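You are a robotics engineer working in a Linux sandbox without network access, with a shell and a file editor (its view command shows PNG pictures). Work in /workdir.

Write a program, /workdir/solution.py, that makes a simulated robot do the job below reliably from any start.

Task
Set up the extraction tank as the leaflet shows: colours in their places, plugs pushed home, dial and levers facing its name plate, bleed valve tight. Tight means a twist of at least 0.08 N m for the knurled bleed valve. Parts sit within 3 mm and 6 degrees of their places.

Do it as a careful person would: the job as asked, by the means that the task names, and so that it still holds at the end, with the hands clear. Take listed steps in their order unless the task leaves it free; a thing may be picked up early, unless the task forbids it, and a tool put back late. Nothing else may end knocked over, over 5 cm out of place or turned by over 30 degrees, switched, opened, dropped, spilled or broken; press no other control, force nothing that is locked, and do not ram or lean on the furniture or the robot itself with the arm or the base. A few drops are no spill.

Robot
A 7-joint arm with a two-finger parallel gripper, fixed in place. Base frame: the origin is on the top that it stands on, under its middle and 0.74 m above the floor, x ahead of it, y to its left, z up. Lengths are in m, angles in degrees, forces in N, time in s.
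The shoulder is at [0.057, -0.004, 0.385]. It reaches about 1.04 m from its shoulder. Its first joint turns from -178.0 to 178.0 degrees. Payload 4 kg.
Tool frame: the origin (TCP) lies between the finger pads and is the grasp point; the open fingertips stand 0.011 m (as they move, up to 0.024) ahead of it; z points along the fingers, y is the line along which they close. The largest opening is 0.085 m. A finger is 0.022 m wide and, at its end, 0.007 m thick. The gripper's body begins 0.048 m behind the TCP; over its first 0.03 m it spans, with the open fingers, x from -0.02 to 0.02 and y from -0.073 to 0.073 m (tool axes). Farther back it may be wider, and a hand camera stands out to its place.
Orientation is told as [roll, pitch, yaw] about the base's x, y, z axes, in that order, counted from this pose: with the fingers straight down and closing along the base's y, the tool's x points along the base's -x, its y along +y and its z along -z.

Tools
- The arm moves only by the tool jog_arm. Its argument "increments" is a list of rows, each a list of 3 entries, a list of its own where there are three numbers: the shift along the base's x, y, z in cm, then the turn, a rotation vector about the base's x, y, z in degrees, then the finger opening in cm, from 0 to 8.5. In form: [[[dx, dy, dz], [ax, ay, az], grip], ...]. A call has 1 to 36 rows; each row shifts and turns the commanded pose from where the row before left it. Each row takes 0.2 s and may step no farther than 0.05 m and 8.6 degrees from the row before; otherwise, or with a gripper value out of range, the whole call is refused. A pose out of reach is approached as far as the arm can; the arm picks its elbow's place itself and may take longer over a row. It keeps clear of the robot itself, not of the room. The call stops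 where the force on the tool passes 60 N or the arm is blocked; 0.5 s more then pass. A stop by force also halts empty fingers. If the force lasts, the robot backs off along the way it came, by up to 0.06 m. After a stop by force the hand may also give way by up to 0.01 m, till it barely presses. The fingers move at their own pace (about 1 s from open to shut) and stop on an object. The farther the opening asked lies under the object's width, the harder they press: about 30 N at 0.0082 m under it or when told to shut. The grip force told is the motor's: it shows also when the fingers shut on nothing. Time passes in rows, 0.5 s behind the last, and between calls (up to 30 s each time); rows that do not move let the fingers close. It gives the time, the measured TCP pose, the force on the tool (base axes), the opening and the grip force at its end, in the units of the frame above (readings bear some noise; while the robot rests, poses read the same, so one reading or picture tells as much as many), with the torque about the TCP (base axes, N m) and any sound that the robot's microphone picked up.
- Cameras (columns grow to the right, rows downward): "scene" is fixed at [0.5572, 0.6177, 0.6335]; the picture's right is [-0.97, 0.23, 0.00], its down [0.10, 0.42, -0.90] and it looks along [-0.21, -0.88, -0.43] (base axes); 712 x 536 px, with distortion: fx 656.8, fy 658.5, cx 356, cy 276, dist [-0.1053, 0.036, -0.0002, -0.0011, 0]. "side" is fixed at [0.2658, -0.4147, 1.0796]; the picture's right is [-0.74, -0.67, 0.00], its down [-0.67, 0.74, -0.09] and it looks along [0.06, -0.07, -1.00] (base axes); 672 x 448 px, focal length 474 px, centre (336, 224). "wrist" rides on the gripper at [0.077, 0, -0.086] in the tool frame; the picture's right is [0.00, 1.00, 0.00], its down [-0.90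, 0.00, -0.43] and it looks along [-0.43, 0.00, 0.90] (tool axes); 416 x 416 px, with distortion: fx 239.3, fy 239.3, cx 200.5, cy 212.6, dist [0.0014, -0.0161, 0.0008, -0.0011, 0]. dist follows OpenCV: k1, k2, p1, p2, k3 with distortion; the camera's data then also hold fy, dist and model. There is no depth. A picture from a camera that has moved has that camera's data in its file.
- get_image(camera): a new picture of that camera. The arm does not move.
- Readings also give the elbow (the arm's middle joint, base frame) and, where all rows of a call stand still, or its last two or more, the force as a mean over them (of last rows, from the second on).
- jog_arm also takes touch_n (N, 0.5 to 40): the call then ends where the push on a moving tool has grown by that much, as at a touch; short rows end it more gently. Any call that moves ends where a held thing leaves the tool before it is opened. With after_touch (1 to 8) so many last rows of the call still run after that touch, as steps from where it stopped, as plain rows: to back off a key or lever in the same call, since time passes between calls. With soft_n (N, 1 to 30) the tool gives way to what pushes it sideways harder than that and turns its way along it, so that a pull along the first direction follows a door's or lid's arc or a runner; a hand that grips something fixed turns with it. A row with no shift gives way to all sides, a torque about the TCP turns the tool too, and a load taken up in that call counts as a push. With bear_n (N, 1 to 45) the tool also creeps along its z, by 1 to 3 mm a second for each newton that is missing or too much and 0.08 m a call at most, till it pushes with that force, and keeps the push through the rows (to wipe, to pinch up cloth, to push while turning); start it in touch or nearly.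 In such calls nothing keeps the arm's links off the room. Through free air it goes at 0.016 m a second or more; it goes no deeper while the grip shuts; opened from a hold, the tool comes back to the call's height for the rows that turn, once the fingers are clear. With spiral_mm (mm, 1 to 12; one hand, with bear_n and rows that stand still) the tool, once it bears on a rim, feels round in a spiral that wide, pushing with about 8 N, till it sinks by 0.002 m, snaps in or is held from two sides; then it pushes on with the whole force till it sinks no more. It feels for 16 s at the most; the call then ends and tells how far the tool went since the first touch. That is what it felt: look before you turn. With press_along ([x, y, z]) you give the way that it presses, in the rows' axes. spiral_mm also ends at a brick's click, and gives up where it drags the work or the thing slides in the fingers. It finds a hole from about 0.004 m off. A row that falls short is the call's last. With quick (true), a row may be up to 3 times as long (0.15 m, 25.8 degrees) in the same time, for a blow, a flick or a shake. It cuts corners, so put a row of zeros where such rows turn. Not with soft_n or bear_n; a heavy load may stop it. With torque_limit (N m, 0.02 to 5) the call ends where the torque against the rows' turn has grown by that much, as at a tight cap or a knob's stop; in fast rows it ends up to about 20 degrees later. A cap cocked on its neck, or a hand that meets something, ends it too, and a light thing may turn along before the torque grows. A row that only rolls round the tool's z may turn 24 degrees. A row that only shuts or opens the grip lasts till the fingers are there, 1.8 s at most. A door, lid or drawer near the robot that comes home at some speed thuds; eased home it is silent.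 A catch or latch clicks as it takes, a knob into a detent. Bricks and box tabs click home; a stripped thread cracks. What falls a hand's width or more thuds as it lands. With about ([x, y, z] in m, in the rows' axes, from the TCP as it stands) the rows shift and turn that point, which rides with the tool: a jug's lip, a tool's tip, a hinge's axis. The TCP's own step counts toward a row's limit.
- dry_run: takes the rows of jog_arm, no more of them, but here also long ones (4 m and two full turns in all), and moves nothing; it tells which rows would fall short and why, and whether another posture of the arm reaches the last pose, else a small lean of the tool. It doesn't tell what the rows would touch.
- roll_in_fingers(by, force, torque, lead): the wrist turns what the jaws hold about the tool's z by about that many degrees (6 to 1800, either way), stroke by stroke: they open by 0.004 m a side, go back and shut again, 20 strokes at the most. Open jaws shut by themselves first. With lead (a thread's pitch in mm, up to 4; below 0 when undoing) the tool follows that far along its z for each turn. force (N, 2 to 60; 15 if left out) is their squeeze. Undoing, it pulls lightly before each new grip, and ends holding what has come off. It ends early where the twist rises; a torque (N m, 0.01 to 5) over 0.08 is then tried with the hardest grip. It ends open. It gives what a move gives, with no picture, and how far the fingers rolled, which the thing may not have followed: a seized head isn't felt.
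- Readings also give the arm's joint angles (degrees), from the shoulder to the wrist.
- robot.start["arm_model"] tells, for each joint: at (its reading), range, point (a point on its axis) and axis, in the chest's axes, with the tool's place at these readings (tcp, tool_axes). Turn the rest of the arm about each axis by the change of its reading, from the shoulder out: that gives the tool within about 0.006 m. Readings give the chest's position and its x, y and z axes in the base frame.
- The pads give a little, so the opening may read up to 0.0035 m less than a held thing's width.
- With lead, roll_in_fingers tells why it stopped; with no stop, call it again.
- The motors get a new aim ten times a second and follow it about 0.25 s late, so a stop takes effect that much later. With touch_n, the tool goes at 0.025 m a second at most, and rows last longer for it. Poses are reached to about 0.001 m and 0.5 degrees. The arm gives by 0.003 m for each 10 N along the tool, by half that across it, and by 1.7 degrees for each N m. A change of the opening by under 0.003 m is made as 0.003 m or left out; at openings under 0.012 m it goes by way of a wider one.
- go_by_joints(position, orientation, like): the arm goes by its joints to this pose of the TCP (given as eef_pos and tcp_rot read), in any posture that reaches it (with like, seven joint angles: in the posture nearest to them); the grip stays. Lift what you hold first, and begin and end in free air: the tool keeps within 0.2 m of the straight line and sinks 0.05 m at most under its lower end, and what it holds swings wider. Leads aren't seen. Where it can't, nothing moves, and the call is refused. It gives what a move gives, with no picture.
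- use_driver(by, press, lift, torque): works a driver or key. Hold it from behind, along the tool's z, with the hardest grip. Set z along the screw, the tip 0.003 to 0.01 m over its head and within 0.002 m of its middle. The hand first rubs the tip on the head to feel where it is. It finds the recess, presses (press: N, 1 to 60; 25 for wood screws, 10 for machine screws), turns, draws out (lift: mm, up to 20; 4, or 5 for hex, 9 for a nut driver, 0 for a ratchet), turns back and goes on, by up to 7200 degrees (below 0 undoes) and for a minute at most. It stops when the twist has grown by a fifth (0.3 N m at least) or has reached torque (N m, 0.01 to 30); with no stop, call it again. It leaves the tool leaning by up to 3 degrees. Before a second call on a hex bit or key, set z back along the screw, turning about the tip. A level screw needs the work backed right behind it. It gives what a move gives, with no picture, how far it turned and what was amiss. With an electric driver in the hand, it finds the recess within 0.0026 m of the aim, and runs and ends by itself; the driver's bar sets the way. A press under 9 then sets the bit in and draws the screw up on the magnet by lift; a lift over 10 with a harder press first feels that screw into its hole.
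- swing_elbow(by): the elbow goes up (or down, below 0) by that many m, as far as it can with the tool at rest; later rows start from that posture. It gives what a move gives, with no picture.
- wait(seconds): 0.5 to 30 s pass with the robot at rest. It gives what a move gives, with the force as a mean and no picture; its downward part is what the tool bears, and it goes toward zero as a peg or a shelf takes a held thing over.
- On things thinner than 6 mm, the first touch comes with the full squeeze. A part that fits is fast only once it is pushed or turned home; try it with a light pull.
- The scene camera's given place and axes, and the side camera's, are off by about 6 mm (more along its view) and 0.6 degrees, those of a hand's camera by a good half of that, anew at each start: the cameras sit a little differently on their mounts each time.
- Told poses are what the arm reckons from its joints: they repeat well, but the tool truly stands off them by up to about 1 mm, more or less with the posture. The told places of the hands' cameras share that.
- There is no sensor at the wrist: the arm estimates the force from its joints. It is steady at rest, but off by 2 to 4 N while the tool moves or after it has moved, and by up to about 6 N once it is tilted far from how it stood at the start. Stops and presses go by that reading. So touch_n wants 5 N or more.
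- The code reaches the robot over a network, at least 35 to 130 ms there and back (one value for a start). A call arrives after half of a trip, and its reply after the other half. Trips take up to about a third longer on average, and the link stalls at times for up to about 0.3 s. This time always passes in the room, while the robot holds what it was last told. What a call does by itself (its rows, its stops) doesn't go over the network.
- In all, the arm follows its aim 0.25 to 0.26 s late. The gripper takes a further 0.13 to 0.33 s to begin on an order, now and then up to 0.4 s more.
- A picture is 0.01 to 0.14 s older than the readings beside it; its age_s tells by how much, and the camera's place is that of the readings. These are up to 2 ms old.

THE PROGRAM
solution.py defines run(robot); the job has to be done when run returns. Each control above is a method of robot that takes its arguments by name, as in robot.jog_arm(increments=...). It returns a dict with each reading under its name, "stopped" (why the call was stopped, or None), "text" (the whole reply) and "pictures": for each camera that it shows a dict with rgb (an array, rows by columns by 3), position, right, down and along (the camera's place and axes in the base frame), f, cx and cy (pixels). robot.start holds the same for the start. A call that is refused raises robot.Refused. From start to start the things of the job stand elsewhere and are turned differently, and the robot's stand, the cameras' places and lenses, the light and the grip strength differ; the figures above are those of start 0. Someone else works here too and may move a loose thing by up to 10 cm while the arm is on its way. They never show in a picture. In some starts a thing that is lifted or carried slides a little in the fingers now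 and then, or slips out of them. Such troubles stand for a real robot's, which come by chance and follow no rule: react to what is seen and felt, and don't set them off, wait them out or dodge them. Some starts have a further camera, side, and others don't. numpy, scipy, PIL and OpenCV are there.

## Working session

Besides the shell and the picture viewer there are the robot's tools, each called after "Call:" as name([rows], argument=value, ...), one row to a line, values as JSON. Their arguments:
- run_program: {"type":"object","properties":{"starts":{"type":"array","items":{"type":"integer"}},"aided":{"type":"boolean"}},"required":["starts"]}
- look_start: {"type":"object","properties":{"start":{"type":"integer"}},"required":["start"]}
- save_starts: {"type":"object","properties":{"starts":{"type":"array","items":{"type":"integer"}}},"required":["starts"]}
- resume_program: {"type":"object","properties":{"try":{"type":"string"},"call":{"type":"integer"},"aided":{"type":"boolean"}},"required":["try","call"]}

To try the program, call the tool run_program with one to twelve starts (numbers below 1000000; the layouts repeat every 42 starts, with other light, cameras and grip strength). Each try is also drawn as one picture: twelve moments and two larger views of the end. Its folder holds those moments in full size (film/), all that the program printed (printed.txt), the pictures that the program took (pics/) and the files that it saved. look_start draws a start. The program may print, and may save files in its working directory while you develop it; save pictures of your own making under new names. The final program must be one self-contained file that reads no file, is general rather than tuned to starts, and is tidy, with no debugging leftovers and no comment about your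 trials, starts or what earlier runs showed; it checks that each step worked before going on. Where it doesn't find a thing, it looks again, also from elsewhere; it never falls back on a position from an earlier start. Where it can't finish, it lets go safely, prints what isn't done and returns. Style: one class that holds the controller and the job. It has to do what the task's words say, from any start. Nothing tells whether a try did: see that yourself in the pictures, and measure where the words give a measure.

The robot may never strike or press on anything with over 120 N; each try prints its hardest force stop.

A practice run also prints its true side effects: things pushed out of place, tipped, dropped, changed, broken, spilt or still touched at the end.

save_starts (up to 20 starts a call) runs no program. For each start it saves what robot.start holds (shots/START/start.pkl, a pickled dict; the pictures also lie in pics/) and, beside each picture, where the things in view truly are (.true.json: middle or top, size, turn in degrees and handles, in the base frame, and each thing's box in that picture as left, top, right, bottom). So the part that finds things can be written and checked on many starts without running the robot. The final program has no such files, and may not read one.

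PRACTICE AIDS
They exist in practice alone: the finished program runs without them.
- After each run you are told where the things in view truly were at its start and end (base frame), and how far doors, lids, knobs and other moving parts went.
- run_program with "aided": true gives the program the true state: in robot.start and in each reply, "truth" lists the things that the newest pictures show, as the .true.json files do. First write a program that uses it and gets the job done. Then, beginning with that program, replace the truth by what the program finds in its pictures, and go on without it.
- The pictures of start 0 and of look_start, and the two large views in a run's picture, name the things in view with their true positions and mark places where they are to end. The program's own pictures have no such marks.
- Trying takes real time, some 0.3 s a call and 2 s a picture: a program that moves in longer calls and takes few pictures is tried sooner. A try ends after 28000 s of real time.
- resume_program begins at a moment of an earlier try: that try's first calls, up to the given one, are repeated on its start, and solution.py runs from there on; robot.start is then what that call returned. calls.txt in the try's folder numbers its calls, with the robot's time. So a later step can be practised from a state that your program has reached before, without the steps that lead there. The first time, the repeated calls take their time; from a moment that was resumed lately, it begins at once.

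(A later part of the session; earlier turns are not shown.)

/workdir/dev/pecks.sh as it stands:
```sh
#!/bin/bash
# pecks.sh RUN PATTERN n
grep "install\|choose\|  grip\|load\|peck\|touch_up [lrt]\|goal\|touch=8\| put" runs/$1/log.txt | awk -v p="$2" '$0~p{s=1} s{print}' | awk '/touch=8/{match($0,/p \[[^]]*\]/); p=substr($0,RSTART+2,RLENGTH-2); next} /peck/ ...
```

Call:
run_program(starts=[50,2,3,4,6,9,10,11,12,14,15,16], aided=true)

```text
start 50: the program ran to its end; ended at 1585 s after 763 calls; force stops 0; side effects: none; picture: runs/028_start50/film.png
truly, at the start (base frame, m): extraction tank middle [0.666, -0.164, 0.036], turned -15.0 degrees; white tube rack middle [0.896, -0.294, 0.021], turned 143.0 degrees; teal tank lid middle [0.797, -0.39, 0.021], turned 146.0 degrees; red collection tube middle [0.456, 0.101, 0.009], turned -136.0 degrees; yellow collection tube middle [0.353, -0.061, 0.025], turned -137.0 degrees; blue collection tube middle [0.488, -0.106, 0.031], turned 135.0 degrees; vacuum gauge middle [0.643, 0.054, 0.013], turned 41.0 degrees; knurled bleed valve middle [0.544, 0.078, 0.024], turned 135.0 degrees; white stopcock middle [0.594, 0.102, 0.006], turned -125.0 degrees; red sorbent cartridge middle [0.368, 0.013, 0.01], turned 174.0 degrees; white stopcock middle [0.412, -0.096, 0.011], turned -155.0 degrees; yellow sorbent cartridge middle [0.47, -0.05, 0.046], turned -16.0 degrees; white stopcock middle [0.507, 0.116, 0.007], turned -140.0 degrees; blue sorbent cartridge middle [0.439, -0.138, 0.01], turned -128.0 degrees; cartridge board middle [0.513, -0.01, 0.012], turned 135.0 degrees; leaflet middle [0.438, -0.338, 0.133], turned 133.0 degrees
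truly, at the end (base frame, m): extraction tank middle [0.666, -0.164, 0.036], turned -15.0 degrees; white tube rack middle [0.666, -0.164, 0.025], turned 165.0 degrees; teal tank lid middle [0.667, -0.164, 0.08], turned -16.0 degrees; red collection tube middle [0.622, -0.152, 0.039], turned 165.0 degrees; yellow collection tube middle [0.666, -0.164, 0.039], turned -144.0 degrees; blue collection tube middle [0.711, -0.175, 0.039], turned 140.0 degrees; vacuum gauge middle [0.612, -0.114, 0.118], turned -19.0 degrees; knurled bleed valve middle [0.739, -0.15, 0.099], turned 140.0 degrees; white stopcock middle [0.665, -0.169, 0.104], turned -15.0 degrees; red sorbent cartridge middle [0.623, -0.151, 0.148], turned 165.0 degrees; white stopcock middle [0.71, -0.182, 0.104], turned -16.0 degrees; yellow sorbent cartridge middle [0.667, -0.164, 0.148], turned -8.0 degrees; white stopcock middle [0.621, -0.157, 0.104], turned -15.0 degrees; blue sorbent cartridge middle [0.711, -0.176, 0.148], turned 90.0 degrees; leaflet middle [0.438, -0.338, 0.133], turned 133.0 degrees; cartridge board middle [0.513, -0.01, 0.012], turned 135.0 degrees
The extraction tank is set up.

start 2: the program ran to its end; ended at 1536 s after 689 calls; force stops 0; side effects: none; picture: runs/028_start2/film.png
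truly, at the start (base frame, m): extraction tank middle [0.585, 0.349, 0.036], turned 91.0 degrees; white tube rack middle [0.831, 0.437, 0.021], turned -178.0 degrees; teal tank lid middle [0.814, 0.29, 0.021], turned 1.0 degrees; red collection tube middle [0.374, 0.209, 0.025], turned -39.0 degrees; yellow collection tube middle [0.214, 0.207, 0.025], turned -128.0 degrees; blue collection tube middle [0.306, 0.225, 0.025], turned -5.0 degrees; vacuum gauge middle [0.373, 0.486, 0.014], turned -117.0 degrees; knurled bleed valve middle [0.28, 0.44, 0.024], turned 180.0 degrees; white stopcock middle [0.37, 0.374, 0.029], turned 0.0 degrees; red sorbent cartridge middle [0.278, 0.297, 0.046], turned -52.0 degrees; white stopcock middle [0.261, 0.491, 0.006], turned -153.0 degrees; yellow sorbent cartridge middle [0.37, 0.327, 0.047], turned 180.0 degrees; white stopcock middle [0.22, 0.286, 0.008], turned -137.0 degrees; blue sorbent cartridge middle [0.202, 0.409, 0.01], turned -155.0 degrees; leaflet middle [0.501, -0.037, 0.133], turned 165.0 degrees
truly, at the end (base frame, m): extraction tank middle [0.585, 0.349, 0.036], turned 91.0 degrees; white tube rack middle [0.586, 0.349, 0.025], turned 91.0 degrees; teal tank lid middle [0.584, 0.348, 0.08], turned 91.0 degrees; red collection tube middle [0.587, 0.304, 0.039], turned -33.0 degrees; yellow collection tube middle [0.586, 0.35, 0.039], turned -141.0 degrees; blue collection tube middle [0.585, 0.396, 0.039], turned -11.0 degrees; vacuum gauge middle [0.553, 0.281, 0.118], turned 91.0 degrees; knurled bleed valve middle [0.55, 0.413, 0.099], turned -175.0 degrees; white stopcock middle [0.589, 0.394, 0.104], turned 92.0 degrees; red sorbent cartridge middle [0.586, 0.302, 0.148], turned -136.0 degrees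; white stopcock middle [0.59, 0.348, 0.104], turned 92.0 degrees; yellow sorbent cartridge middle [0.585, 0.348, 0.148], turned -178.0 degrees; white stopcock middle [0.591, 0.302, 0.104], turned 92.0 degrees; blue sorbent cartridge middle [0.583, 0.394, 0.148], turned 70.0 degrees; lid board middle [0.776, 0.335, 0.003], turned -173.0 degrees; cartridge board middle [0.32, 0.355, 0.012], turned -180.0 degrees
The extraction tank is set up.

start 3: the program ran to its end; ended at 1813 s after 812 calls; force stops 0; side effects: none; picture: runs/028_start3/film.png
truly, at the start (base frame, m): extraction tank middle [0.646, -0.218, 0.036], turned 44.0 degrees; white tube rack middle [0.87, -0.332, 0.021], turned -170.0 degrees; teal tank lid middle [0.755, -0.433, 0.021], turned 147.0 degrees; red collection tube middle [0.337, -0.027, 0.009], turned -136.0 degrees; yellow collection tube middle [0.317, -0.07, 0.025], turned 96.0 degrees; blue collection tube middle [0.412, 0.039, 0.025], turned -149.0 degrees; vacuum gauge middle [0.566, -0.014, 0.043], turned 135.0 degrees; knurled bleed valve middle [0.509, 0.043, 0.024], turned 135.0 degrees; white stopcock middle [0.526, -0.067, 0.029], turned -45.0 degrees; red sorbent cartridge middle [0.366, 0.009, 0.01], turned 143.0 degrees; white stopcock middle [0.491, -0.032, 0.029], turned -45.0 degrees; yellow sorbent cartridge middle [0.492, 0.109, 0.014], turned -176.0 degrees; white stopcock middle [0.439, 0.068, 0.006], turned -121.0 degrees; blue sorbent cartridge middle [0.375, -0.152, 0.01], turned 107.0 degrees; cartridge board middle [0.477, -0.046, 0.012], turned 135.0 degrees; leaflet middle [0.342, -0.437, 0.133], turned 148.0 degrees
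truly, at the end (base frame, m): extraction tank middle [0.707, -0.194, 0.036], turned 43.0 degrees; white tube rack middle [0.708, -0.194, 0.025], turned -136.0 degrees; teal tank lid middle [0.707, -0.193, 0.08], turned 43.0 degrees; red collection tube middle [0.675, -0.226, 0.039], turned -57.0 degrees; yellow collection tube middle [0.708, -0.194, 0.039], turned 100.0 degrees; blue collection tube middle [0.741, -0.163, 0.039], turned -147.0 degrees; vacuum gauge middle [0.636, -0.214, 0.118], turned 43.0 degrees; knurled bleed valve middle [0.732, -0.124, 0.099], turned 2.0 degrees; white stopcock middle [0.677, -0.229, 0.104], turned 43.0 degrees; red sorbent cartridge middle [0.673, -0.224, 0.148], turned 123.0 degrees; white stopcock middle [0.711, -0.197, 0.104], turned 44.0 degrees; yellow sorbent cartridge middle [0.707, -0.193, 0.148], turned -22.0 degrees; white stopcock middle [0.744, -0.165, 0.104], turned 44.0 degrees; blue sorbent cartridge middle [0.74, -0.161, 0.148], turned 98.0 degrees; lid board middle [0.785, -0.387, 0.003], turned 147.0 degrees; cartridge board middle [0.477, -0.046, 0.012], turned 135.0 degrees
The extraction tank is set up.

start 4: the program ran to its end; ended at 1591 s after 741 calls; force stops 0; side effects: none; picture: runs/028_start4/film.png
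truly, at the start (base frame, m): extraction tank middle [0.616, -0.149, 0.036], turned 6.0 degrees; white tube rack middle [0.892, -0.253, 0.021], turned -145.0 degrees; teal tank lid middle [0.761, -0.384, 0.021], turned 108.0 degrees; red collection tube middle [0.417, -0.035, 0.031], turned 135.0 degrees; yellow collection tube middle [0.364, -0.072, 0.009], turned 137.0 degrees; blue collection tube middle [0.373, 0.056, 0.025], turned 79.0 degrees; vacuum gauge middle [0.566, 0.057, 0.043], turned 135.0 degrees; knurled bleed valve middle [0.509, 0.113, 0.024], turned 135.0 degrees; white stopcock middle [0.439, -0.018, 0.027], turned -132.0 degrees; red sorbent cartridge middle [0.319, -0.054, 0.01], turned -102.0 degrees; white stopcock middle [0.342, 0.034, 0.006], turned 40.0 degrees; yellow sorbent cartridge middle [0.415, -0.097, 0.014], turned -33.0 degrees; white stopcock middle [0.444, 0.117, 0.008], turned 124.0 degrees; blue sorbent cartridge middle [0.465, 0.167, 0.01], turned 123.0 degrees; leaflet middle [0.383, -0.365, 0.133], turned 133.0 degrees
truly, at the end (base frame, m): extraction tank middle [0.616, -0.149, 0.036], turned 6.0 degrees; white tube rack middle [0.616, -0.148, 0.025], turned -174.0 degrees; teal tank lid middle [0.617, -0.15, 0.08], turned 6.0 degrees; red collection tube middle [0.571, -0.153, 0.039], turned 135.0 degrees; yellow collection tube middle [0.617, -0.148, 0.039], turned 141.0 degrees; blue collection tube middle [0.662, -0.144, 0.039], turned 81.0 degrees; vacuum gauge middle [0.548, -0.124, 0.118], turned 6.0 degrees; knurled bleed valve middle [0.679, -0.11, 0.099], turned 140.0 degrees; white stopcock middle [0.572, -0.16, 0.104], turned 6.0 degrees; red sorbent cartridge middle [0.571, -0.154, 0.148], turned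 -18.0 degrees; white stopcock middle [0.617, -0.155, 0.104], turned 6.0 degrees; yellow sorbent cartridge middle [0.617, -0.15, 0.148], turned 92.0 degrees; white stopcock middle [0.663, -0.151, 0.104], turned 7.0 degrees; blue sorbent cartridge middle [0.662, -0.145, 0.147], turned 61.0 degrees; leaflet middle [0.383, -0.365, 0.133], turned 133.0 degrees; lid board middle [0.803, -0.3, 0.003], turned 135.0 degrees
The extraction tank is set up.

start 6: the program ran to its end; ended at 961 s after 452 calls; force stops 0; side effects: none; picture: runs/028_start6/film.png
truly, at the start (base frame, m): extraction tank middle [0.674, -0.149, 0.036], turned -94.0 degrees; white tube rack middle [0.857, -0.331, 0.021], turned 127.0 degrees; teal tank lid middle [0.782, -0.459, 0.021], turned 154.0 degrees; red collection tube middle [0.409, -0.189, 0.009], turned -44.0 degrees; yellow collection tube middle [0.598, 0.018, 0.025], turned 112.0 degrees; blue collection tube middle [0.453, -0.141, 0.031], turned 135.0 degrees; vacuum gauge middle [0.347, -0.107, 0.014], turned 27.0 degrees; knurled bleed valve middle [0.509, 0.043, 0.024], turned 135.0 degrees; white stopcock middle [0.526, -0.067, 0.029], turned -45.0 degrees; red sorbent cartridge middle [0.31, -0.071, 0.01], turned -5.0 degrees; white stopcock middle [0.492, 0.092, 0.011], turned -174.0 degrees; yellow sorbent cartridge middle [0.343, 0.007, 0.01], turned -19.0 degrees; white stopcock middle [0.466, -0.116, 0.027], turned -130.0 degrees; blue sorbent cartridge middle [0.388, 0.048, 0.01], turned -35.0 degrees; leaflet middle [0.395, -0.446, 0.133], turned 131.0 degrees
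truly, at the end (base frame, m): extraction tank middle [0.674, -0.149, 0.036], turned -94.0 degrees; white tube rack middle [0.675, -0.148, 0.025], turned 86.0 degrees; teal tank lid middle [0.675, -0.148, 0.08], turned -94.0 degrees; red collection tube middle [0.679, -0.103, 0.039], turned 159.0 degrees; yellow collection tube middle [0.675, -0.148, 0.039], turned 117.0 degrees; blue collection tube middle [0.672, -0.194, 0.039], turned 137.0 degrees; vacuum gauge middle [0.574, -0.205, 0.01], turned 23.0 degrees; knurled bleed valve middle [0.509, 0.043, 0.024], turned 135.0 degrees; white stopcock middle [0.527, -0.068, 0.029], turned -45.0 degrees; red sorbent cartridge middle [0.31, -0.071, 0.01], turned -5.0 degrees; white stopcock middle [0.492, 0.092, 0.011], turned -173.0 degrees; yellow sorbent cartridge middle [0.343, 0.007, 0.01], turned -19.0 degrees; white stopcock middle [0.467, -0.116, 0.027], turned -129.0 degrees; blue sorbent cartridge middle [0.388, 0.048, 0.01], turned -35.0 degrees; lid board middle [0.805, -0.37, 0.003], turned 127.0 degrees; cartridge board middle [0.478, -0.046, 0.012], turned 135.0 degrees
Not done: can't make out the gauge. Not fitted: red cartridge, yellow cartridge, blue cartridge, gauge, valve, stopcock 1, stopcock 2, stopcock 3.

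start 9: the program ran to its end; ended at 1682 s after 744 calls; force stops 0; side effects: none; picture: runs/028_start9/film.png
truly, at the start (base frame, m): extraction tank middle [0.59, 0.363, 0.036], turned -113.0 degrees; white tube rack middle [0.91, 0.401, 0.021], turned 4.0 degrees; teal tank lid middle [0.848, 0.223, 0.021], turned 168.0 degrees; red collection tube middle [0.262, 0.406, 0.025], turned 10.0 degrees; yellow collection tube middle [0.263, 0.445, 0.025], turned -84.0 degrees; blue collection tube middle [0.287, 0.266, 0.031], turned 86.0 degrees; vacuum gauge middle [0.41, 0.39, 0.043], turned -180.0 degrees; knurled bleed valve middle [0.33, 0.39, 0.024], turned -180.0 degrees; white stopcock middle [0.266, 0.359, 0.006], turned 21.0 degrees; red sorbent cartridge middle [0.258, 0.295, 0.01], turned -123.0 degrees; white stopcock middle [0.401, 0.429, 0.008], turned 98.0 degrees; yellow sorbent cartridge middle [0.256, 0.229, 0.01], turned 34.0 degrees; white stopcock middle [0.256, 0.172, 0.006], turned -164.0 degrees; blue sorbent cartridge middle [0.421, 0.148, 0.01], turned -94.0 degrees
truly, at the end (base frame, m): extraction tank middle [0.59, 0.363, 0.036], turned -113.0 degrees; white tube rack middle [0.59, 0.364, 0.025], turned 67.0 degrees; teal tank lid middle [0.591, 0.364, 0.08], turned -113.0 degrees; red collection tube middle [0.607, 0.407, 0.039], turned 15.0 degrees; yellow collection tube middle [0.59, 0.364, 0.039], turned -86.0 degrees; blue collection tube middle [0.572, 0.322, 0.039], turned 84.0 degrees; vacuum gauge middle [0.647, 0.411, 0.118], turned -113.0 degrees; knurled bleed valve middle [0.595, 0.29, 0.099], turned 173.0 degrees; white stopcock middle [0.586, 0.366, 0.104], turned -114.0 degrees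; red sorbent cartridge middle [0.609, 0.406, 0.148], turned 77.0 degrees; white stopcock middle [0.568, 0.323, 0.104], turned -112.0 degrees; yellow sorbent cartridge middle [0.591, 0.363, 0.148], turned -58.0 degrees; white stopcock middle [0.604, 0.408, 0.104], turned -112.0 degrees; blue sorbent cartridge middle [0.573, 0.321, 0.148], turned 155.0 degrees; cartridge board middle [0.37, 0.304, 0.012], turned 180.0 degrees; lid board middle [0.838, 0.307, 0.003], turned -174.0 degrees
The extraction tank is set up.

start 10: the program ran to its end; ended at 1433 s after 680 calls; force stops 0; side effects: none; picture: runs/028_start10/film.png
truly, at the start (base frame, m): extraction tank middle [0.588, -0.205, 0.036], turned 6.0 degrees; white tube rack middle [0.834, -0.315, 0.021], turned 130.0 degrees; teal tank lid middle [0.742, -0.392, 0.021], turned 130.0 degrees; red collection tube middle [0.385, 0.08, 0.025], turned 138.0 degrees; yellow collection tube middle [0.346, -0.035, 0.031], turned 135.0 degrees; blue collection tube middle [0.345, -0.127, 0.009], turned -43.0 degrees; vacuum gauge middle [0.575, 0.046, 0.014], turned 50.0 degrees; knurled bleed valve middle [0.474, 0.078, 0.024], turned 135.0 degrees; white stopcock middle [0.491, -0.032, 0.029], turned -45.0 degrees; red sorbent cartridge middle [0.317, 0.087, 0.01], turned 135.0 degrees; white stopcock middle [0.412, 0.114, 0.006], turned 78.0 degrees; yellow sorbent cartridge middle [0.264, -0.052, 0.01], turned -11.0 degrees; white stopcock middle [0.385, -0.137, 0.008], turned -105.0 degrees; blue sorbent cartridge middle [0.319, -0.1, 0.01], turned -36.0 degrees; cartridge board middle [0.442, -0.01, 0.012], turned 135.0 degrees
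truly, at the end (base frame, m): extraction tank middle [0.588, -0.205, 0.036], turned 6.0 degrees; white tube rack middle [0.588, -0.204, 0.025], turned -174.0 degrees; teal tank lid middle [0.589, -0.204, 0.08], turned 6.0 degrees; red collection tube middle [0.542, -0.209, 0.039], turned 139.0 degrees; yellow collection tube middle [0.588, -0.205, 0.039], turned 148.0 degrees; blue collection tube middle [0.634, -0.199, 0.039], turned -29.0 degrees; vacuum gauge middle [0.519, -0.179, 0.118], turned 6.0 degrees; knurled bleed valve middle [0.651, -0.164, 0.099], turned 140.0 degrees; white stopcock middle [0.589, -0.21, 0.104], turned 6.0 degrees; red sorbent cartridge middle [0.543, -0.209, 0.148], turned -108.0 degrees; white stopcock middle [0.544, -0.215, 0.104], turned 7.0 degrees; yellow sorbent cartridge middle [0.588, -0.204, 0.148], turned -53.0 degrees; white stopcock middle [0.635, -0.205, 0.104], turned 6.0 degrees; blue sorbent cartridge middle [0.634, -0.199, 0.148], turned 53.0 degrees; lid board middle [0.784, -0.357, 0.003], turned 130.0 degrees; leaflet middle [0.267, -0.378, 0.133], turned 138.0 degrees
The extraction tank is set up.

start 11: the program ran to its end; ended at 1754 s after 794 calls; force stops 0; side effects: none; picture: runs/028_start11/film.png
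truly, at the start (base frame, m): extraction tank middle [0.585, -0.312, 0.036], turned -130.0 degrees; white tube rack middle [0.861, -0.387, 0.021], turned 121.0 degrees; teal tank lid middle [0.723, -0.447, 0.021], turned 120.0 degrees; red collection tube middle [0.331, -0.183, 0.009], turned 130.0 degrees; yellow collection tube middle [0.263, -0.104, 0.025], turned -142.0 degrees; blue collection tube middle [0.327, -0.083, 0.031], turned 146.0 degrees; vacuum gauge middle [0.535, -0.059, 0.043], turned 132.0 degrees; knurled bleed valve middle [0.482, 0.001, 0.024], turned 132.0 degrees; white stopcock middle [0.359, -0.209, 0.006], turned 175.0 degrees; red sorbent cartridge middle [0.297, -0.165, 0.01], turned 86.0 degrees; white stopcock middle [0.412, 0.016, 0.006], turned 132.0 degrees; yellow sorbent cartridge middle [0.458, -0.142, 0.047], turned 132.0 degrees; white stopcock middle [0.382, -0.01, 0.006], turned -56.0 degrees; blue sorbent cartridge middle [0.456, 0.047, 0.014], turned 114.0 degrees; cartridge board middle [0.445, -0.086, 0.012], turned 132.0 degrees
truly, at the end (base frame, m): extraction tank middle [0.585, -0.312, 0.036], turned -130.0 degrees; white tube rack middle [0.584, -0.312, 0.025], turned 50.0 degrees; teal tank lid middle [0.585, -0.313, 0.08], turned -130.0 degrees; red collection tube middle [0.614, -0.276, 0.039], turned -169.0 degrees; yellow collection tube middle [0.584, -0.311, 0.039], turned -150.0 degrees; blue collection tube middle [0.554, -0.347, 0.039], turned 137.0 degrees; vacuum gauge middle [0.653, -0.284, 0.118], turned -130.0 degrees; knurled bleed valve middle [0.568, -0.384, 0.099], turned 136.0 degrees; white stopcock middle [0.551, -0.344, 0.104], turned -130.0 degrees; red sorbent cartridge middle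 [0.615, -0.278, 0.148], turned 145.0 degrees; white stopcock middle [0.611, -0.274, 0.104], turned -130.0 degrees; yellow sorbent cartridge middle [0.586, -0.312, 0.148], turned 139.0 degrees; white stopcock middle [0.581, -0.309, 0.104], turned -130.0 degrees; blue sorbent cartridge middle [0.556, -0.348, 0.148], turned -96.0 degrees; cartridge board middle [0.445, -0.086, 0.012], turned 132.0 degrees; leaflet middle [0.317, -0.487, 0.133], turned 139.0 degrees
The extraction tank is set up.

start 12: the program ran to its end; ended at 1738 s after 818 calls; force stops 0; side effects: none; picture: runs/028_start12/film.png
truly, at the start (base frame, m): extraction tank middle [0.62, -0.236, 0.036], turned -8.0 degrees; white tube rack middle [0.843, -0.349, 0.021], turned 131.0 degrees; teal tank lid middle [0.752, -0.428, 0.021], turned 131.0 degrees; red collection tube middle [0.276, -0.129, 0.009], turned -55.0 degrees; yellow collection tube middle [0.272, -0.11, 0.025], turned 24.0 degrees; blue collection tube middle [0.417, -0.177, 0.031], turned 135.0 degrees; vacuum gauge middle [0.36, -0.084, 0.041], turned 156.0 degrees; knurled bleed valve middle [0.474, 0.007, 0.024], turned 135.0 degrees; white stopcock middle [0.373, -0.008, 0.006], turned 139.0 degrees; red sorbent cartridge middle [0.376, -0.224, 0.012], turned 175.0 degrees; white stopcock middle [0.434, 0.056, 0.006], turned 155.0 degrees; yellow sorbent cartridge middle [0.458, -0.136, 0.047], turned 135.0 degrees; white stopcock middle [0.468, 0.087, 0.006], turned -52.0 degrees; blue sorbent cartridge middle [0.321, -0.183, 0.01], turned -151.0 degrees; cartridge board middle [0.442, -0.081, 0.012], turned 135.0 degrees
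truly, at the end (base frame, m): extraction tank middle [0.62, -0.236, 0.036], turned -8.0 degrees; white tube rack middle [0.62, -0.237, 0.025], turned 173.0 degrees; teal tank lid middle [0.621, -0.236, 0.08], turned -8.0 degrees; red collection tube middle [0.575, -0.231, 0.039], turned 137.0 degrees; yellow collection tube middle [0.621, -0.236, 0.039], turned -48.0 degrees; blue collection tube middle [0.666, -0.243, 0.039], turned 139.0 degrees; vacuum gauge middle [0.56, -0.195, 0.118], turned -7.0 degrees; knurled bleed valve middle [0.691, -0.212, 0.099], turned 145.0 degrees; white stopcock middle [0.575, -0.236, 0.104], turned -8.0 degrees; red sorbent cartridge middle [0.576, -0.229, 0.148], turned -112.0 degrees; white stopcock middle [0.62, -0.242, 0.104], turned -7.0 degrees; yellow sorbent cartridge middle [0.621, -0.237, 0.148], turned 150.0 degrees; white stopcock middle [0.666, -0.248, 0.103], turned -8.0 degrees; blue sorbent cartridge middle [0.667, -0.243, 0.148], turned 4.0 degrees; leaflet middle [0.335, -0.439, 0.133], turned 137.0 degrees; cartridge board middle [0.441, -0.082, 0.012], turned 135.0 degrees
The extraction tank is set up.

start 14: the program ran to its end; ended at 1628 s after 748 calls; force stops 0; side effects: none; picture: runs/028_start14/film.png
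truly, at the start (base frame, m): extraction tank middle [0.661, -0.129, 0.036], turned 66.0 degrees; white tube rack middle [0.822, -0.284, 0.021], turned 44.0 degrees; teal tank lid middle [0.723, -0.425, 0.021], turned 128.0 degrees; red collection tube middle [0.382, -0.071, 0.031], turned 135.0 degrees; yellow collection tube middle [0.437, 0.121, 0.025], turned 20.0 degrees; blue collection tube middle [0.417, -0.106, 0.031], turned 135.0 degrees; vacuum gauge middle [0.571, 0.05, 0.012], turned -179.0 degrees; knurled bleed valve middle [0.474, 0.078, 0.024], turned 135.0 degrees; white stopcock middle [0.398, 0.078, 0.007], turned -133.0 degrees; red sorbent cartridge middle [0.298, -0.058, 0.014], turned -39.0 degrees; white stopcock middle [0.456, 0.003, 0.029], turned -45.0 degrees; yellow sorbent cartridge middle [0.333, 0.041, 0.01], turned 138.0 degrees; white stopcock middle [0.354, -0.113, 0.006], turned -129.0 degrees; blue sorbent cartridge middle [0.422, -0.03, 0.047], turned 135.0 degrees; leaflet middle [0.335, -0.363, 0.133], turned 125.0 degrees; lid board middle [0.748, -0.347, 0.003], turned 134.0 degrees
truly, at the end (base frame, m): extraction tank middle [0.661, -0.129, 0.036], turned 66.0 degrees; white tube rack middle [0.661, -0.128, 0.025], turned 66.0 degrees; teal tank lid middle [0.66, -0.129, 0.08], turned 66.0 degrees; red collection tube middle [0.643, -0.169, 0.039], turned 142.0 degrees; yellow collection tube middle [0.662, -0.127, 0.039], turned 15.0 degrees; blue collection tube middle [0.681, -0.086, 0.039], turned 128.0 degrees; vacuum gauge middle [0.603, -0.175, 0.118], turned 66.0 degrees; knurled bleed valve middle [0.657, -0.055, 0.099], turned 147.0 degrees; white stopcock middle [0.647, -0.173, 0.104], turned 66.0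 degrees; red sorbent cartridge middle [0.641, -0.171, 0.148], turned 90.0 degrees; white stopcock middle [0.666, -0.131, 0.104], turned 66.0 degrees; yellow sorbent cartridge middle [0.66, -0.129, 0.148], turned 167.0 degrees; white stopcock middle [0.685, -0.089, 0.104], turned 66.0 degrees; blue sorbent cartridge middle [0.679, -0.087, 0.147], turned 132.0 degrees; cartridge board middle [0.442, -0.011, 0.012], turned 135.0 degrees; lid board middle [0.748, -0.347, 0.003], turned 134.0 degrees
The extraction tank is set up.

start 15: the program ran to its end; ended at 1438 s after 686 calls; force stops 0; side effects: none; picture: runs/028_start15/film.png
truly, at the start (base frame, m): extraction tank middle [0.575, -0.116, 0.036], turned 154.0 degrees; white tube rack middle [0.797, -0.268, 0.021], turned 131.0 degrees; teal tank lid middle [0.728, -0.407, 0.021], turned 38.0 degrees; red collection tube middle [0.414, 0.169, 0.025], turned 73.0 degrees; yellow collection tube middle [0.325, -0.045, 0.009], turned -44.0 degrees; blue collection tube middle [0.283, 0.042, 0.025], turned 159.0 degrees; vacuum gauge middle [0.53, 0.092, 0.043], turned 135.0 degrees; knurled bleed valve middle [0.474, 0.148, 0.024], turned 135.0 degrees; white stopcock middle [0.547, 0.134, 0.01], turned 56.0 degrees; red sorbent cartridge middle [0.303, 0.0, 0.01], turned -114.0 degrees; white stopcock middle [0.388, -0.058, 0.008], turned -135.0 degrees; yellow sorbent cartridge middle [0.3, 0.129, 0.01], turned -46.0 degrees; white stopcock middle [0.404, 0.024, 0.028], turned 155.0 degrees; blue sorbent cartridge middle [0.476, 0.209, 0.014], turned -35.0 degrees; cartridge board middle [0.442, 0.06, 0.012], turned 135.0 degrees; leaflet middle [0.333, -0.312, 0.133], turned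 119.0 degrees
truly, at the end (base frame, m): extraction tank middle [0.576, -0.116, 0.036], turned 154.0 degrees; white tube rack middle [0.577, -0.115, 0.025], turned 154.0 degrees; teal tank lid middle [0.576, -0.116, 0.08], turned 154.0 degrees; red collection tube middle [0.619, -0.135, 0.039], turned 75.0 degrees; yellow collection tube middle [0.577, -0.116, 0.039], turned -11.0 degrees; blue collection tube middle [0.536, -0.095, 0.039], turned 173.0 degrees; vacuum gauge middle [0.621, -0.174, 0.118], turned 154.0 degrees; knurled bleed valve middle [0.503, -0.116, 0.099], turned 145.0 degrees; white stopcock middle [0.579, -0.111, 0.104], turned 153.0 degrees; red sorbent cartridge middle [0.618, -0.136, 0.148], turned -99.0 degrees; white stopcock middle [0.538, -0.09, 0.104], turned 154.0 degrees; yellow sorbent cartridge middle [0.577, -0.116, 0.148], turned -96.0 degrees; white stopcock middle [0.621, -0.131, 0.104], turned 153.0 degrees; blue sorbent cartridge middle [0.535, -0.096, 0.148], turned -107.0 degrees; cartridge board middle [0.441, 0.06, 0.012], turned 135.0 degrees; leaflet middle [0.333, -0.312, 0.133], turned 119.0 degrees
The extraction tank is set up.

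start 16: the program ran to its end; ended at 1347 s after 630 calls; force stops 0; side effects: none; picture: runs/028_start16/film.png
truly, at the start (base frame, m): extraction tank middle [0.532, -0.238, 0.036], turned 58.0 degrees; white tube rack middle [0.819, -0.379, 0.021], turned 124.0 degrees; teal tank lid middle [0.756, -0.513, 0.021], turned -57.0 degrees; red collection tube middle [0.277, -0.098, 0.025], turned 3.0 degrees; yellow collection tube middle [0.337, -0.158, 0.025], turned -132.0 degrees; blue collection tube middle [0.362, -0.216, 0.009], turned 132.0 degrees; vacuum gauge middle [0.53, -0.049, 0.043], turned 135.0 degrees; knurled bleed valve middle [0.474, 0.007, 0.024], turned 135.0 degrees; white stopcock middle [0.395, 0.019, 0.006], turned -51.0 degrees; red sorbent cartridge middle [0.295, -0.069, 0.01], turned 175.0 degrees; white stopcock middle [0.413, 0.05, 0.006], turned 84.0 degrees; yellow sorbent cartridge middle [0.331, -0.02, 0.01], turned 139.0 degrees; white stopcock middle [0.42, -0.032, 0.029], turned -45.0 degrees; blue sorbent cartridge middle [0.345, -0.107, 0.042], turned 97.0 degrees; cartridge board middle [0.442, -0.081, 0.012], turned 135.0 degrees; leaflet middle [0.257, -0.444, 0.133], turned 144.0 degrees
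truly, at the end (base frame, m): extraction tank middle [0.532, -0.239, 0.036], turned 58.0 degrees; white tube rack middle [0.532, -0.237, 0.025], turned 59.0 degrees; teal tank lid middle [0.532, -0.238, 0.08], turned 58.0 degrees; red collection tube middle [0.507, -0.276, 0.039], turned 12.0 degrees; yellow collection tube middle [0.532, -0.237, 0.039], turned -130.0 degrees; vacuum gauge middle [0.469, -0.276, 0.118], turned 58.0 degrees; knurled bleed valve middle [0.539, -0.164, 0.099], turned 135.0 degrees; white stopcock middle [0.537, -0.241, 0.104], turned 58.0 degrees; red sorbent cartridge middle [0.508, -0.277, 0.148], turned -172.0 degrees; white stopcock middle [0.512, -0.28, 0.104], turned 59.0 degrees; yellow sorbent cartridge middle [0.532, -0.238, 0.148], turned -39.0 degrees; white stopcock middle [0.561, -0.201, 0.104], turned 58.0 degrees; blue sorbent cartridge middle [0.556, -0.199, 0.148], turned 116.0 degrees; cartridge board middle [0.442, -0.081, 0.012], turned 135.0 degrees; leaflet middle [0.257, -0.444, 0.133], turned 144.0 degrees; lid board middle [0.765, -0.415, 0.003], turned 124.0 degrees
The extraction tank is set up.
```

```bash
cd /workdir; python dev/rep.py 028 | cut -c1-330
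```

```text
028_start2 688 calls 1536s The extraction tank is set up.
  s1@308: >gr$48(0) >bo(-1) P>li@404(7 8 9 7)
  s2@410: >gr(-0) >bo$46(-1) P>li@509(8 8 8 9 6)
  s3@515: P>li@567(8 8 8 8 9 6)
  rra 1.0/0 rtu 1.6/0 ytu 1.4/0 btu 1.3/0 lli 1.4/0 gga 1.5/0 vva 1.7/0 s1 1.4/1 s2 1.4/1 s3 1.6/1 rca 1.0/0 yca 1.0/0 bca 1.6/0
028_start3 811 calls 1813s The extraction tank is set up.
  survey: HUNT_tank@1
  valve@332: LEFT@346 HUNT_valve@350 >yca:bo(-1) NOTAKE@387 >gr(-0) >bo(-2) >li(4)
  s1@485: slid3/2(e4)@504 >li(5)
  s3@559: >gr(-0) NOTAKE@584 >gr(-0) >bo(-2) P>li@688(8 9 8 8 7)
  rra 1.0/1 rtu 1.8/0 ytu 1.0/0 btu 0.5/0 lli 1.0/0 gga 1.0/0 vva 1.3/0 s1 0.8/0 s2 1.3/1 s3 2.0/1 rca 1.4/0 yca 1.0/0 bca 1.8/0
028_start4 739 calls 1591s The extraction tank is set up.
  rack@25: HUNT_rack@37 shove_True@37 REFUSED_go_by_@56 >gr(-0) >ta(-0)
  valve@323: NOTAKE@318 >li(2)
  rra 1.0/0 rtu 1.1/0 ytu 1.4/0 btu 0.3/0 lli 1.4/0 gga 1.4/0 vva 1.2/0 s1 1.3/0 s2 0.7/0 s3 1.3/1 rca 0.8/0 yca 1.4/0 bca 1.3/0
028_start6 452 calls 961s Not done: can't make out the gauge. 
  gauge@239: slid6/9(e6)@259 ERR[-1, -4, -3]@265 ERR[-1, -4, -3]@290 ERR[-2, -4, -4]@331 MISS>bo@330(17x 4..4) ERR[-2, -4, -4]@340 ERR[-1, -4, -3]@345 ERR[-1, -4, -3]@370 P>bo@405(15x 3..4) HUNT_gauge@405 HUNT_gauge@405 HUNT_gauge@405
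028_start9 737 calls 1682s The extraction tank is set up.
  rack@27: >gr(1) MISS>ta@66() >ta(1)
  lid@184: REFUSED_go_by_@198 >ta(0)
  s2@365: >gr(-0) P>li$52@436(8 9 10 7) DRAG_stopcock_2_[0._0._5.2]_[-0._0@436
  s3@460: >gr(-0) >bo(-1) P>li@553(8 9 10 8)
  yca@593: REFUSED_go_by_@607 MISS>li@613() >li(5)
  bca@645: REFUSED_go_by_@661 REFUSED_go_by_@665 REFUSED_go_by_@672 REFUSED_go_by_@684 >li(6)
  rra 1.0/0 rtu 1.9/0 ytu 1.0/0 btu 1.3/0 lli 1.4/0 gga 0.9/0 vva 0.9/0 s1 1.5/1 s2 1.6/-1 s3 1.4/1 rca 1.2/0 yca 1.0/0 bca 1.0/0
028_start10 679 calls 1433s The extraction tank is set up.
  lid@204: slid5/1(e1)@223 >ta(0)
  gauge@235: >gr(-0) P>li@298(12 12 3)
  s1@337: OFF_353_[_4.6_@352 LEFT@353 HUNT_stopcock_@357 >bo(-2) P>li@426(7 8 6)
  rra 1.0/0 rtu 0.8/0 ytu 0.0/0 btu 1.2/0 lli 1.4/0 gga 0.2/0 vva 1.6/0 s1 1.4/1 s2 1.0/0 s3 1.3/0 rca 1.1/0 yca 1.0/0 bca 1.2/0
028_start11 791 calls 1754s The extraction tank is set up.
  lid@202: REFUSED_go_by_@216 REFUSED_go_by_@226 >ta(0)
  s1@319: >bca:gr(-0) >s2:gr$49(-0) >gr(0) >bo(-2) P>li@477(8 10 6)
  s2@481: >bo(-1) P>li@550(8 8 10 8)
  s3@555: >gr(-0) >bo(-2) P>li@644(8 10 6)
  bca@745: slid1/1(e1)@765 >li(5)
  rra 1.0/0 rtu 1.0/0 ytu 1.4/0 btu 1.5/0 lli 1.0/0 gga 1.5/0 vva 0.6/0 s1 1.4/0 s2 1.0/0 s3 0.7/0 rca 1.3/0 yca 1.0/0 bca 1.0/0
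028_start12 817 calls 1738s The extraction tank is set up.
  gauge@267: slid2/2(e3)@287 >li(4)
  s2@419: >s3:gr(-0) >gr(-0) >bo(-2) P>li@550(8 9 10 6)
  s3@554: OFF_570_[-41.1@568 LEFT@570 HUNT_stopcock_@574 >gr(-0) >bo(-2) P>li@668(8 9 8)
  rra 1.0/1 rtu 1.5/0 ytu 1.0/0 btu 0.7/0 lli 1.0/0 gga 1.1/1 vva 1.3/0 s1 1.6/0 s2 1.0/1 s3 1.4/0 rca 1.7/0t3 yca 1.4/0 bca 1.6/0
028_start14 747 calls 1628s The extraction tank is set up.
  rack@28: HUNT_rack@41 shove_True@41 >ta(0)
  ytu@113: P>ra@149(23 24 -0)
  gauge@219: P>bo@267(7 7 7 7 7 -2) >li(1)
  s1@335: >gr(0) >bo(-2) P>li@426(8 8 6)
  s2@432: P>li@483(8 7 8 8 5)
  s3@489: >gr(-0) NOTAKE@522 >bo(-1) P>li@591(8 9 7)
  rra 1.0/0 rtu 2.1/0 ytu 2.2/0 btu 1.6/0 lli 1.0/0 gga 1.4/0 vva 0.9/0 s1 0.9/0 s2 0.7/0 s3 0.6/0 rca 1.3/0 yca 1.0/0 bca 1.2/0
028_start15 685 calls 1438s The extraction tank is set up.
  rtu@57: slid2/0(e2)@77 >ra(-1)
  lid@182: HUNT_lid@195 shove_True@195 >ta(-0)
  gauge@231: slid2/1(e2)@250 P>li@265(12 3)
  valve@269: LEFT@281 HUNT_valve@285 >li(3)
  s2@358: >gr(-0) P>bo@421(5 5 -1) >li(6)
  rra 1.4/0 rtu 2.0/0 ytu 1.0/0 btu 1.6/0 lli 0.0/0 gga 0.5/0 vva 1.2/0 s1 1.2/-1 s2 0.7/-1 s3 1.1/0 rca 0.7/0 yca 1.0/0 bca 0.4/0
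028_start16 629 calls 1347s The extraction tank is set up.
  s1@308: >gr(0) >bo(-2) P>li@402(8 9 8 8)
  bca@576: P>li@615(6 9 6)
  rra 2.0/1 rtu 2.1/0 ytu 2.0/0 btu 2.4/0 lli 1.0/0 gga 1.5/0 vva 1.6/0 s1 1.3/1 s2 1.2/0 s3 2.1/0 rca 1.1/0 yca 1.0/0 bca 1.1/0
028_start50 762 calls 1585s The extraction tank is set up.
  lid@183: OFF_198_[_-2._@197 >gr(-0) >ta(0)
  s1@331: >bo(-2) P>li@396(8 9 6)
  s2@401: >gr(-0) >bo(-2) P>li@493(8 8 8 6)
  s3@498: >bca:bo(-1) >gr$55(1) >bo(-2) P>li@639(8 8 6)
  rra 0.0/0 rtu 0.4/0 ytu 0.0/0 btu 1.1/0 lli 1.0/-1 gga 1.7/-4 vva 1.2/0 s1 1.3/0 s2 0.9/0 s3 1.3/-1 rca 1.8/0 yca 1.0/0 bca 0.6/0
```

```bash
cd /workdir; dev/pecks.sh 028_start6 "install gauge" 18 | cut -c1-200; awk '/install gauge/{s=1} s' runs/028_start6/log.txt | grep "search\|confirm\|HUNT" | tail -22 | cut -c1-130; for r in runs/028*; do grep -A1 " roll " $r/log.txt | grep "ROLL" | sed "s/.*'stopped': \([^,]*\),.*'fingers rolled': \([-0-9.]*\).*/\1 \2/" | cut -c1-90 | tr '\n' ';'; echo; done; grep " roll " runs/028_start2/log.txt | cut -c1-500;  grep "ROLL" runs/028_start2/log.txt | tail -1 | cut -c1-600
```

```text
SNAP 239 install gauge cpu 208
 choose gauge -> board cost 37.0 w41.4 pick46 place52 cam+ tip [ 0. 0.3 46.6]
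 grip 251 103 err [-1.3 0.9 0.7] tilt 96/93 yaw 27.1/27.0
 load 259 0.64 slid [0.2 0.6 5.5] [0.9 8.8 0.1] err [-0.7 -4.8 -2.7] tilt 9/4 yaw -4.2/-6.0
 goal [567.1 3. 79.9]
3.7 [567.6 2.8 83.6]; load 265 0.66 slid [0. 0. 0.] [0. 0. 0.] err [-1.3 -4.3 -2.9] tilt 0/5 yaw -4.6/-6.0
3.9 [569.5 2.9 83.8]; 4.2 [568.1 3.7 84.1]; 3.6 [566.6 4.4 83.5]; 3.6 [565.6 3.3 83.5]; 3.9 [565.6 1.3 83.8]; 3.7 [568.7 1.6 83.6]; load 290 0.69 slid [0. 0. 0.] [0. 0. 0.] err [-1.2 -4.2 -3.3] tilt 0
4.0 [570.6 2.9 83.9]; 4.0 [570.3 5.5 83.9]; 3.9 [568. 6.9 83.8]; 3.9 [566.2 7. 83.8]; 4.0 [563.9 4.1 83.9]; 3.8 [563. 3.1 83.7]; 3.6 [564.4 0.2 83.5]; 3.5 [566.7 -0.3 83.4]; 3.6 [568.3 -0.2 83.5]; 4.0
 put False
 choose gauge -> board cost 9.1 w41.4 pick43 place43 cam+ tip [ 0.8 2. 50.5]
 load 340 0.68 slid [0. 0. 0.] [0. 0. 0.] err [-1.5 -4.3 -3.5] tilt 0/5 yaw -5.1/-6.0
 goal [567.4 2.3 79.9]
3.8 [568. 2.3 83.7]; load 345 0.64 slid [0. 0. 0.] [0. 0. 0.] err [-0.9 -4.4 -3.4] tilt 0/6 yaw -5.1/-6.0
3.9 [569.4 2.7 83.8]; 3.9 [568.8 3.5 83.8]; 3.8 [567.2 3.7 83.7]; 4.0 [565.9 2.1 83.9]; 3.5 [566.6 0.7 83.4]; 3.8 [567.8 1.2 83.7]; load 370 0.65 slid [0. 0. 0.] [0. 0. 0.] err [-0.9 -4.3 -2.9] tilt 0
3.9 [571.5 2.9 83.8]; 3.9 [570.7 4.5 83.8]; 3.9 [568.9 5.8 83.8]; 3.8 [566.6 5.6 83.7]; 3.9 [564.9 4.4 83.8]; 3.8 [564.1 1.8 83.7]; 3.7 [564.7 -0.4 83.6]; 3.4 [565.8 -1.2 83.3]; put True
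 touch_up tank [-0.9 -0.6] sup 0.61 err [-0.7 -0.2 -0. ] tilt 0/0 yaw -94.2/-94.0
 HUNT gauge
  search 417 gauge 3 False  
  search 421 gauge 2 False  
  search 425 gauge 2 True 0.80 err [-113.5  114.2   31.8] tilt 50/90 yaw 141.8/23.0
  search 425 blue cartridge 2 False  
  confirm 425 blue cartridge 2 True 0.84 err [-0.6 -0.3  0.6] tilt 87/88 yaw 145.5/-35.0
  confirm 425 valve 2 True 1.01 err [ 0.2 -1.2  1.3] tilt 4/0 yaw 134.3/135.0
  search 425 stopcock 3 2 False  
  confirm 425 stopcock 3 2 True 0.90 err [-1.4 -0.8  1. ] tilt 105/104 yaw 162.2/-173.0
  search 430 gauge 2 False  
  confirm 430 gauge 2 False 0.41 err [-113.5  114.2   31.8] tilt 50/90 yaw 141.8/23.0
 HUNT gauge
  search 437 gauge 3 False  
  search 441 gauge 2 True 0.76 err [160.7  76.2 101.4] tilt 123/90 yaw -102.6/23.0
  search 441 stopcock 1 2 False  
  confirm 441 stopcock 1 2 True 0.83 err [-0.4 -0.3  1.2] tilt 17/15 yaw -129.4/-129.0
  search 441 stopcock 2 2 False  
  confirm 441 stopcock 2 2 True 0.85 err [-1.2  0.6  1.4] tilt 3/0 yaw -45.2/-45.0
  search 445 gauge 2 False  
  confirm 445 gauge 2 False 0.18 err [160.7  76.2 101.4] tilt 123/90 yaw -102.6/23.0
 HUNT gauge
  search 451 gauge 3 True 0.85 err [ 1.1 -0.6  2.3] tilt 91/90 yaw 25.8/23.0
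None 990.0;'the twist at the wrist rose to the torque asked for' 72.0;
None 1030.0;'the twist at the wrist rose to the torque asked for' 32.0;
None 1030.0;'the twist at the wrist rose to the torque asked for' 32.0;
None 1010.0;'the twist at the wrist rose to the torque asked for' 71.0;
None 1030.0;'the twist at the wrist rose to the torque asked for' 32.0;
None 940.0;'the twist at the wrist rose to the torque asked for' 120.0;
None 1030.0;'the twist at the wrist rose to the torque asked for' 32.0;
None 770.0;'the twist at the wrist rose to the torque asked for' 280.0;
None 920.0;'the twist at the wrist rose to the torque asked for' 143.0;
None 920.0;'the twist at the wrist rose to the torque asked for' 143.0;

None 820.0;'the twist at the wrist rose to the torque asked for' 245.0;
    298 775s roll  by=1800 force=15 torqu=0.12 lead=1 p [550.3 415.  124.2] F [ 0.5 -0.6  0.6] M [ 6. 10.  0.] w38.3 g0 mF: [0.7, -0.55, 0.47] fingers rolled: 1030.0 strokes: 6
    299 799s roll  by=1800 force=15 torqu=0.12 lead=1 p [550.8 414.6 124.4] F [1.  0.  0.2] M [ 0. 19.  1.] w38.9 g0 mF: [0.93, 0.12, 0.19] fingers rolled: 32.0 strokes: 2 stopped: the twist at the wrist rose to the torque asked for
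    ROLL {'stopped': 'the twist at the wrist rose to the torque asked for', 'clock': 798.6, 'eef_pos': [0.5508, 0.4146, 0.1244], 'tcp_rot': [0.2, 0.3, -126.5], 'wrist_force': [1.0, 0.0, 0.2], 'mean force': [0.93, 0.12, 0.19], 'wrist_torque': [0.0, 0.19, 0.01], 'width': 0.0389, 'grip_force': 0.1, 'fingers rolled': 32.0, 'strokes': 2}
```

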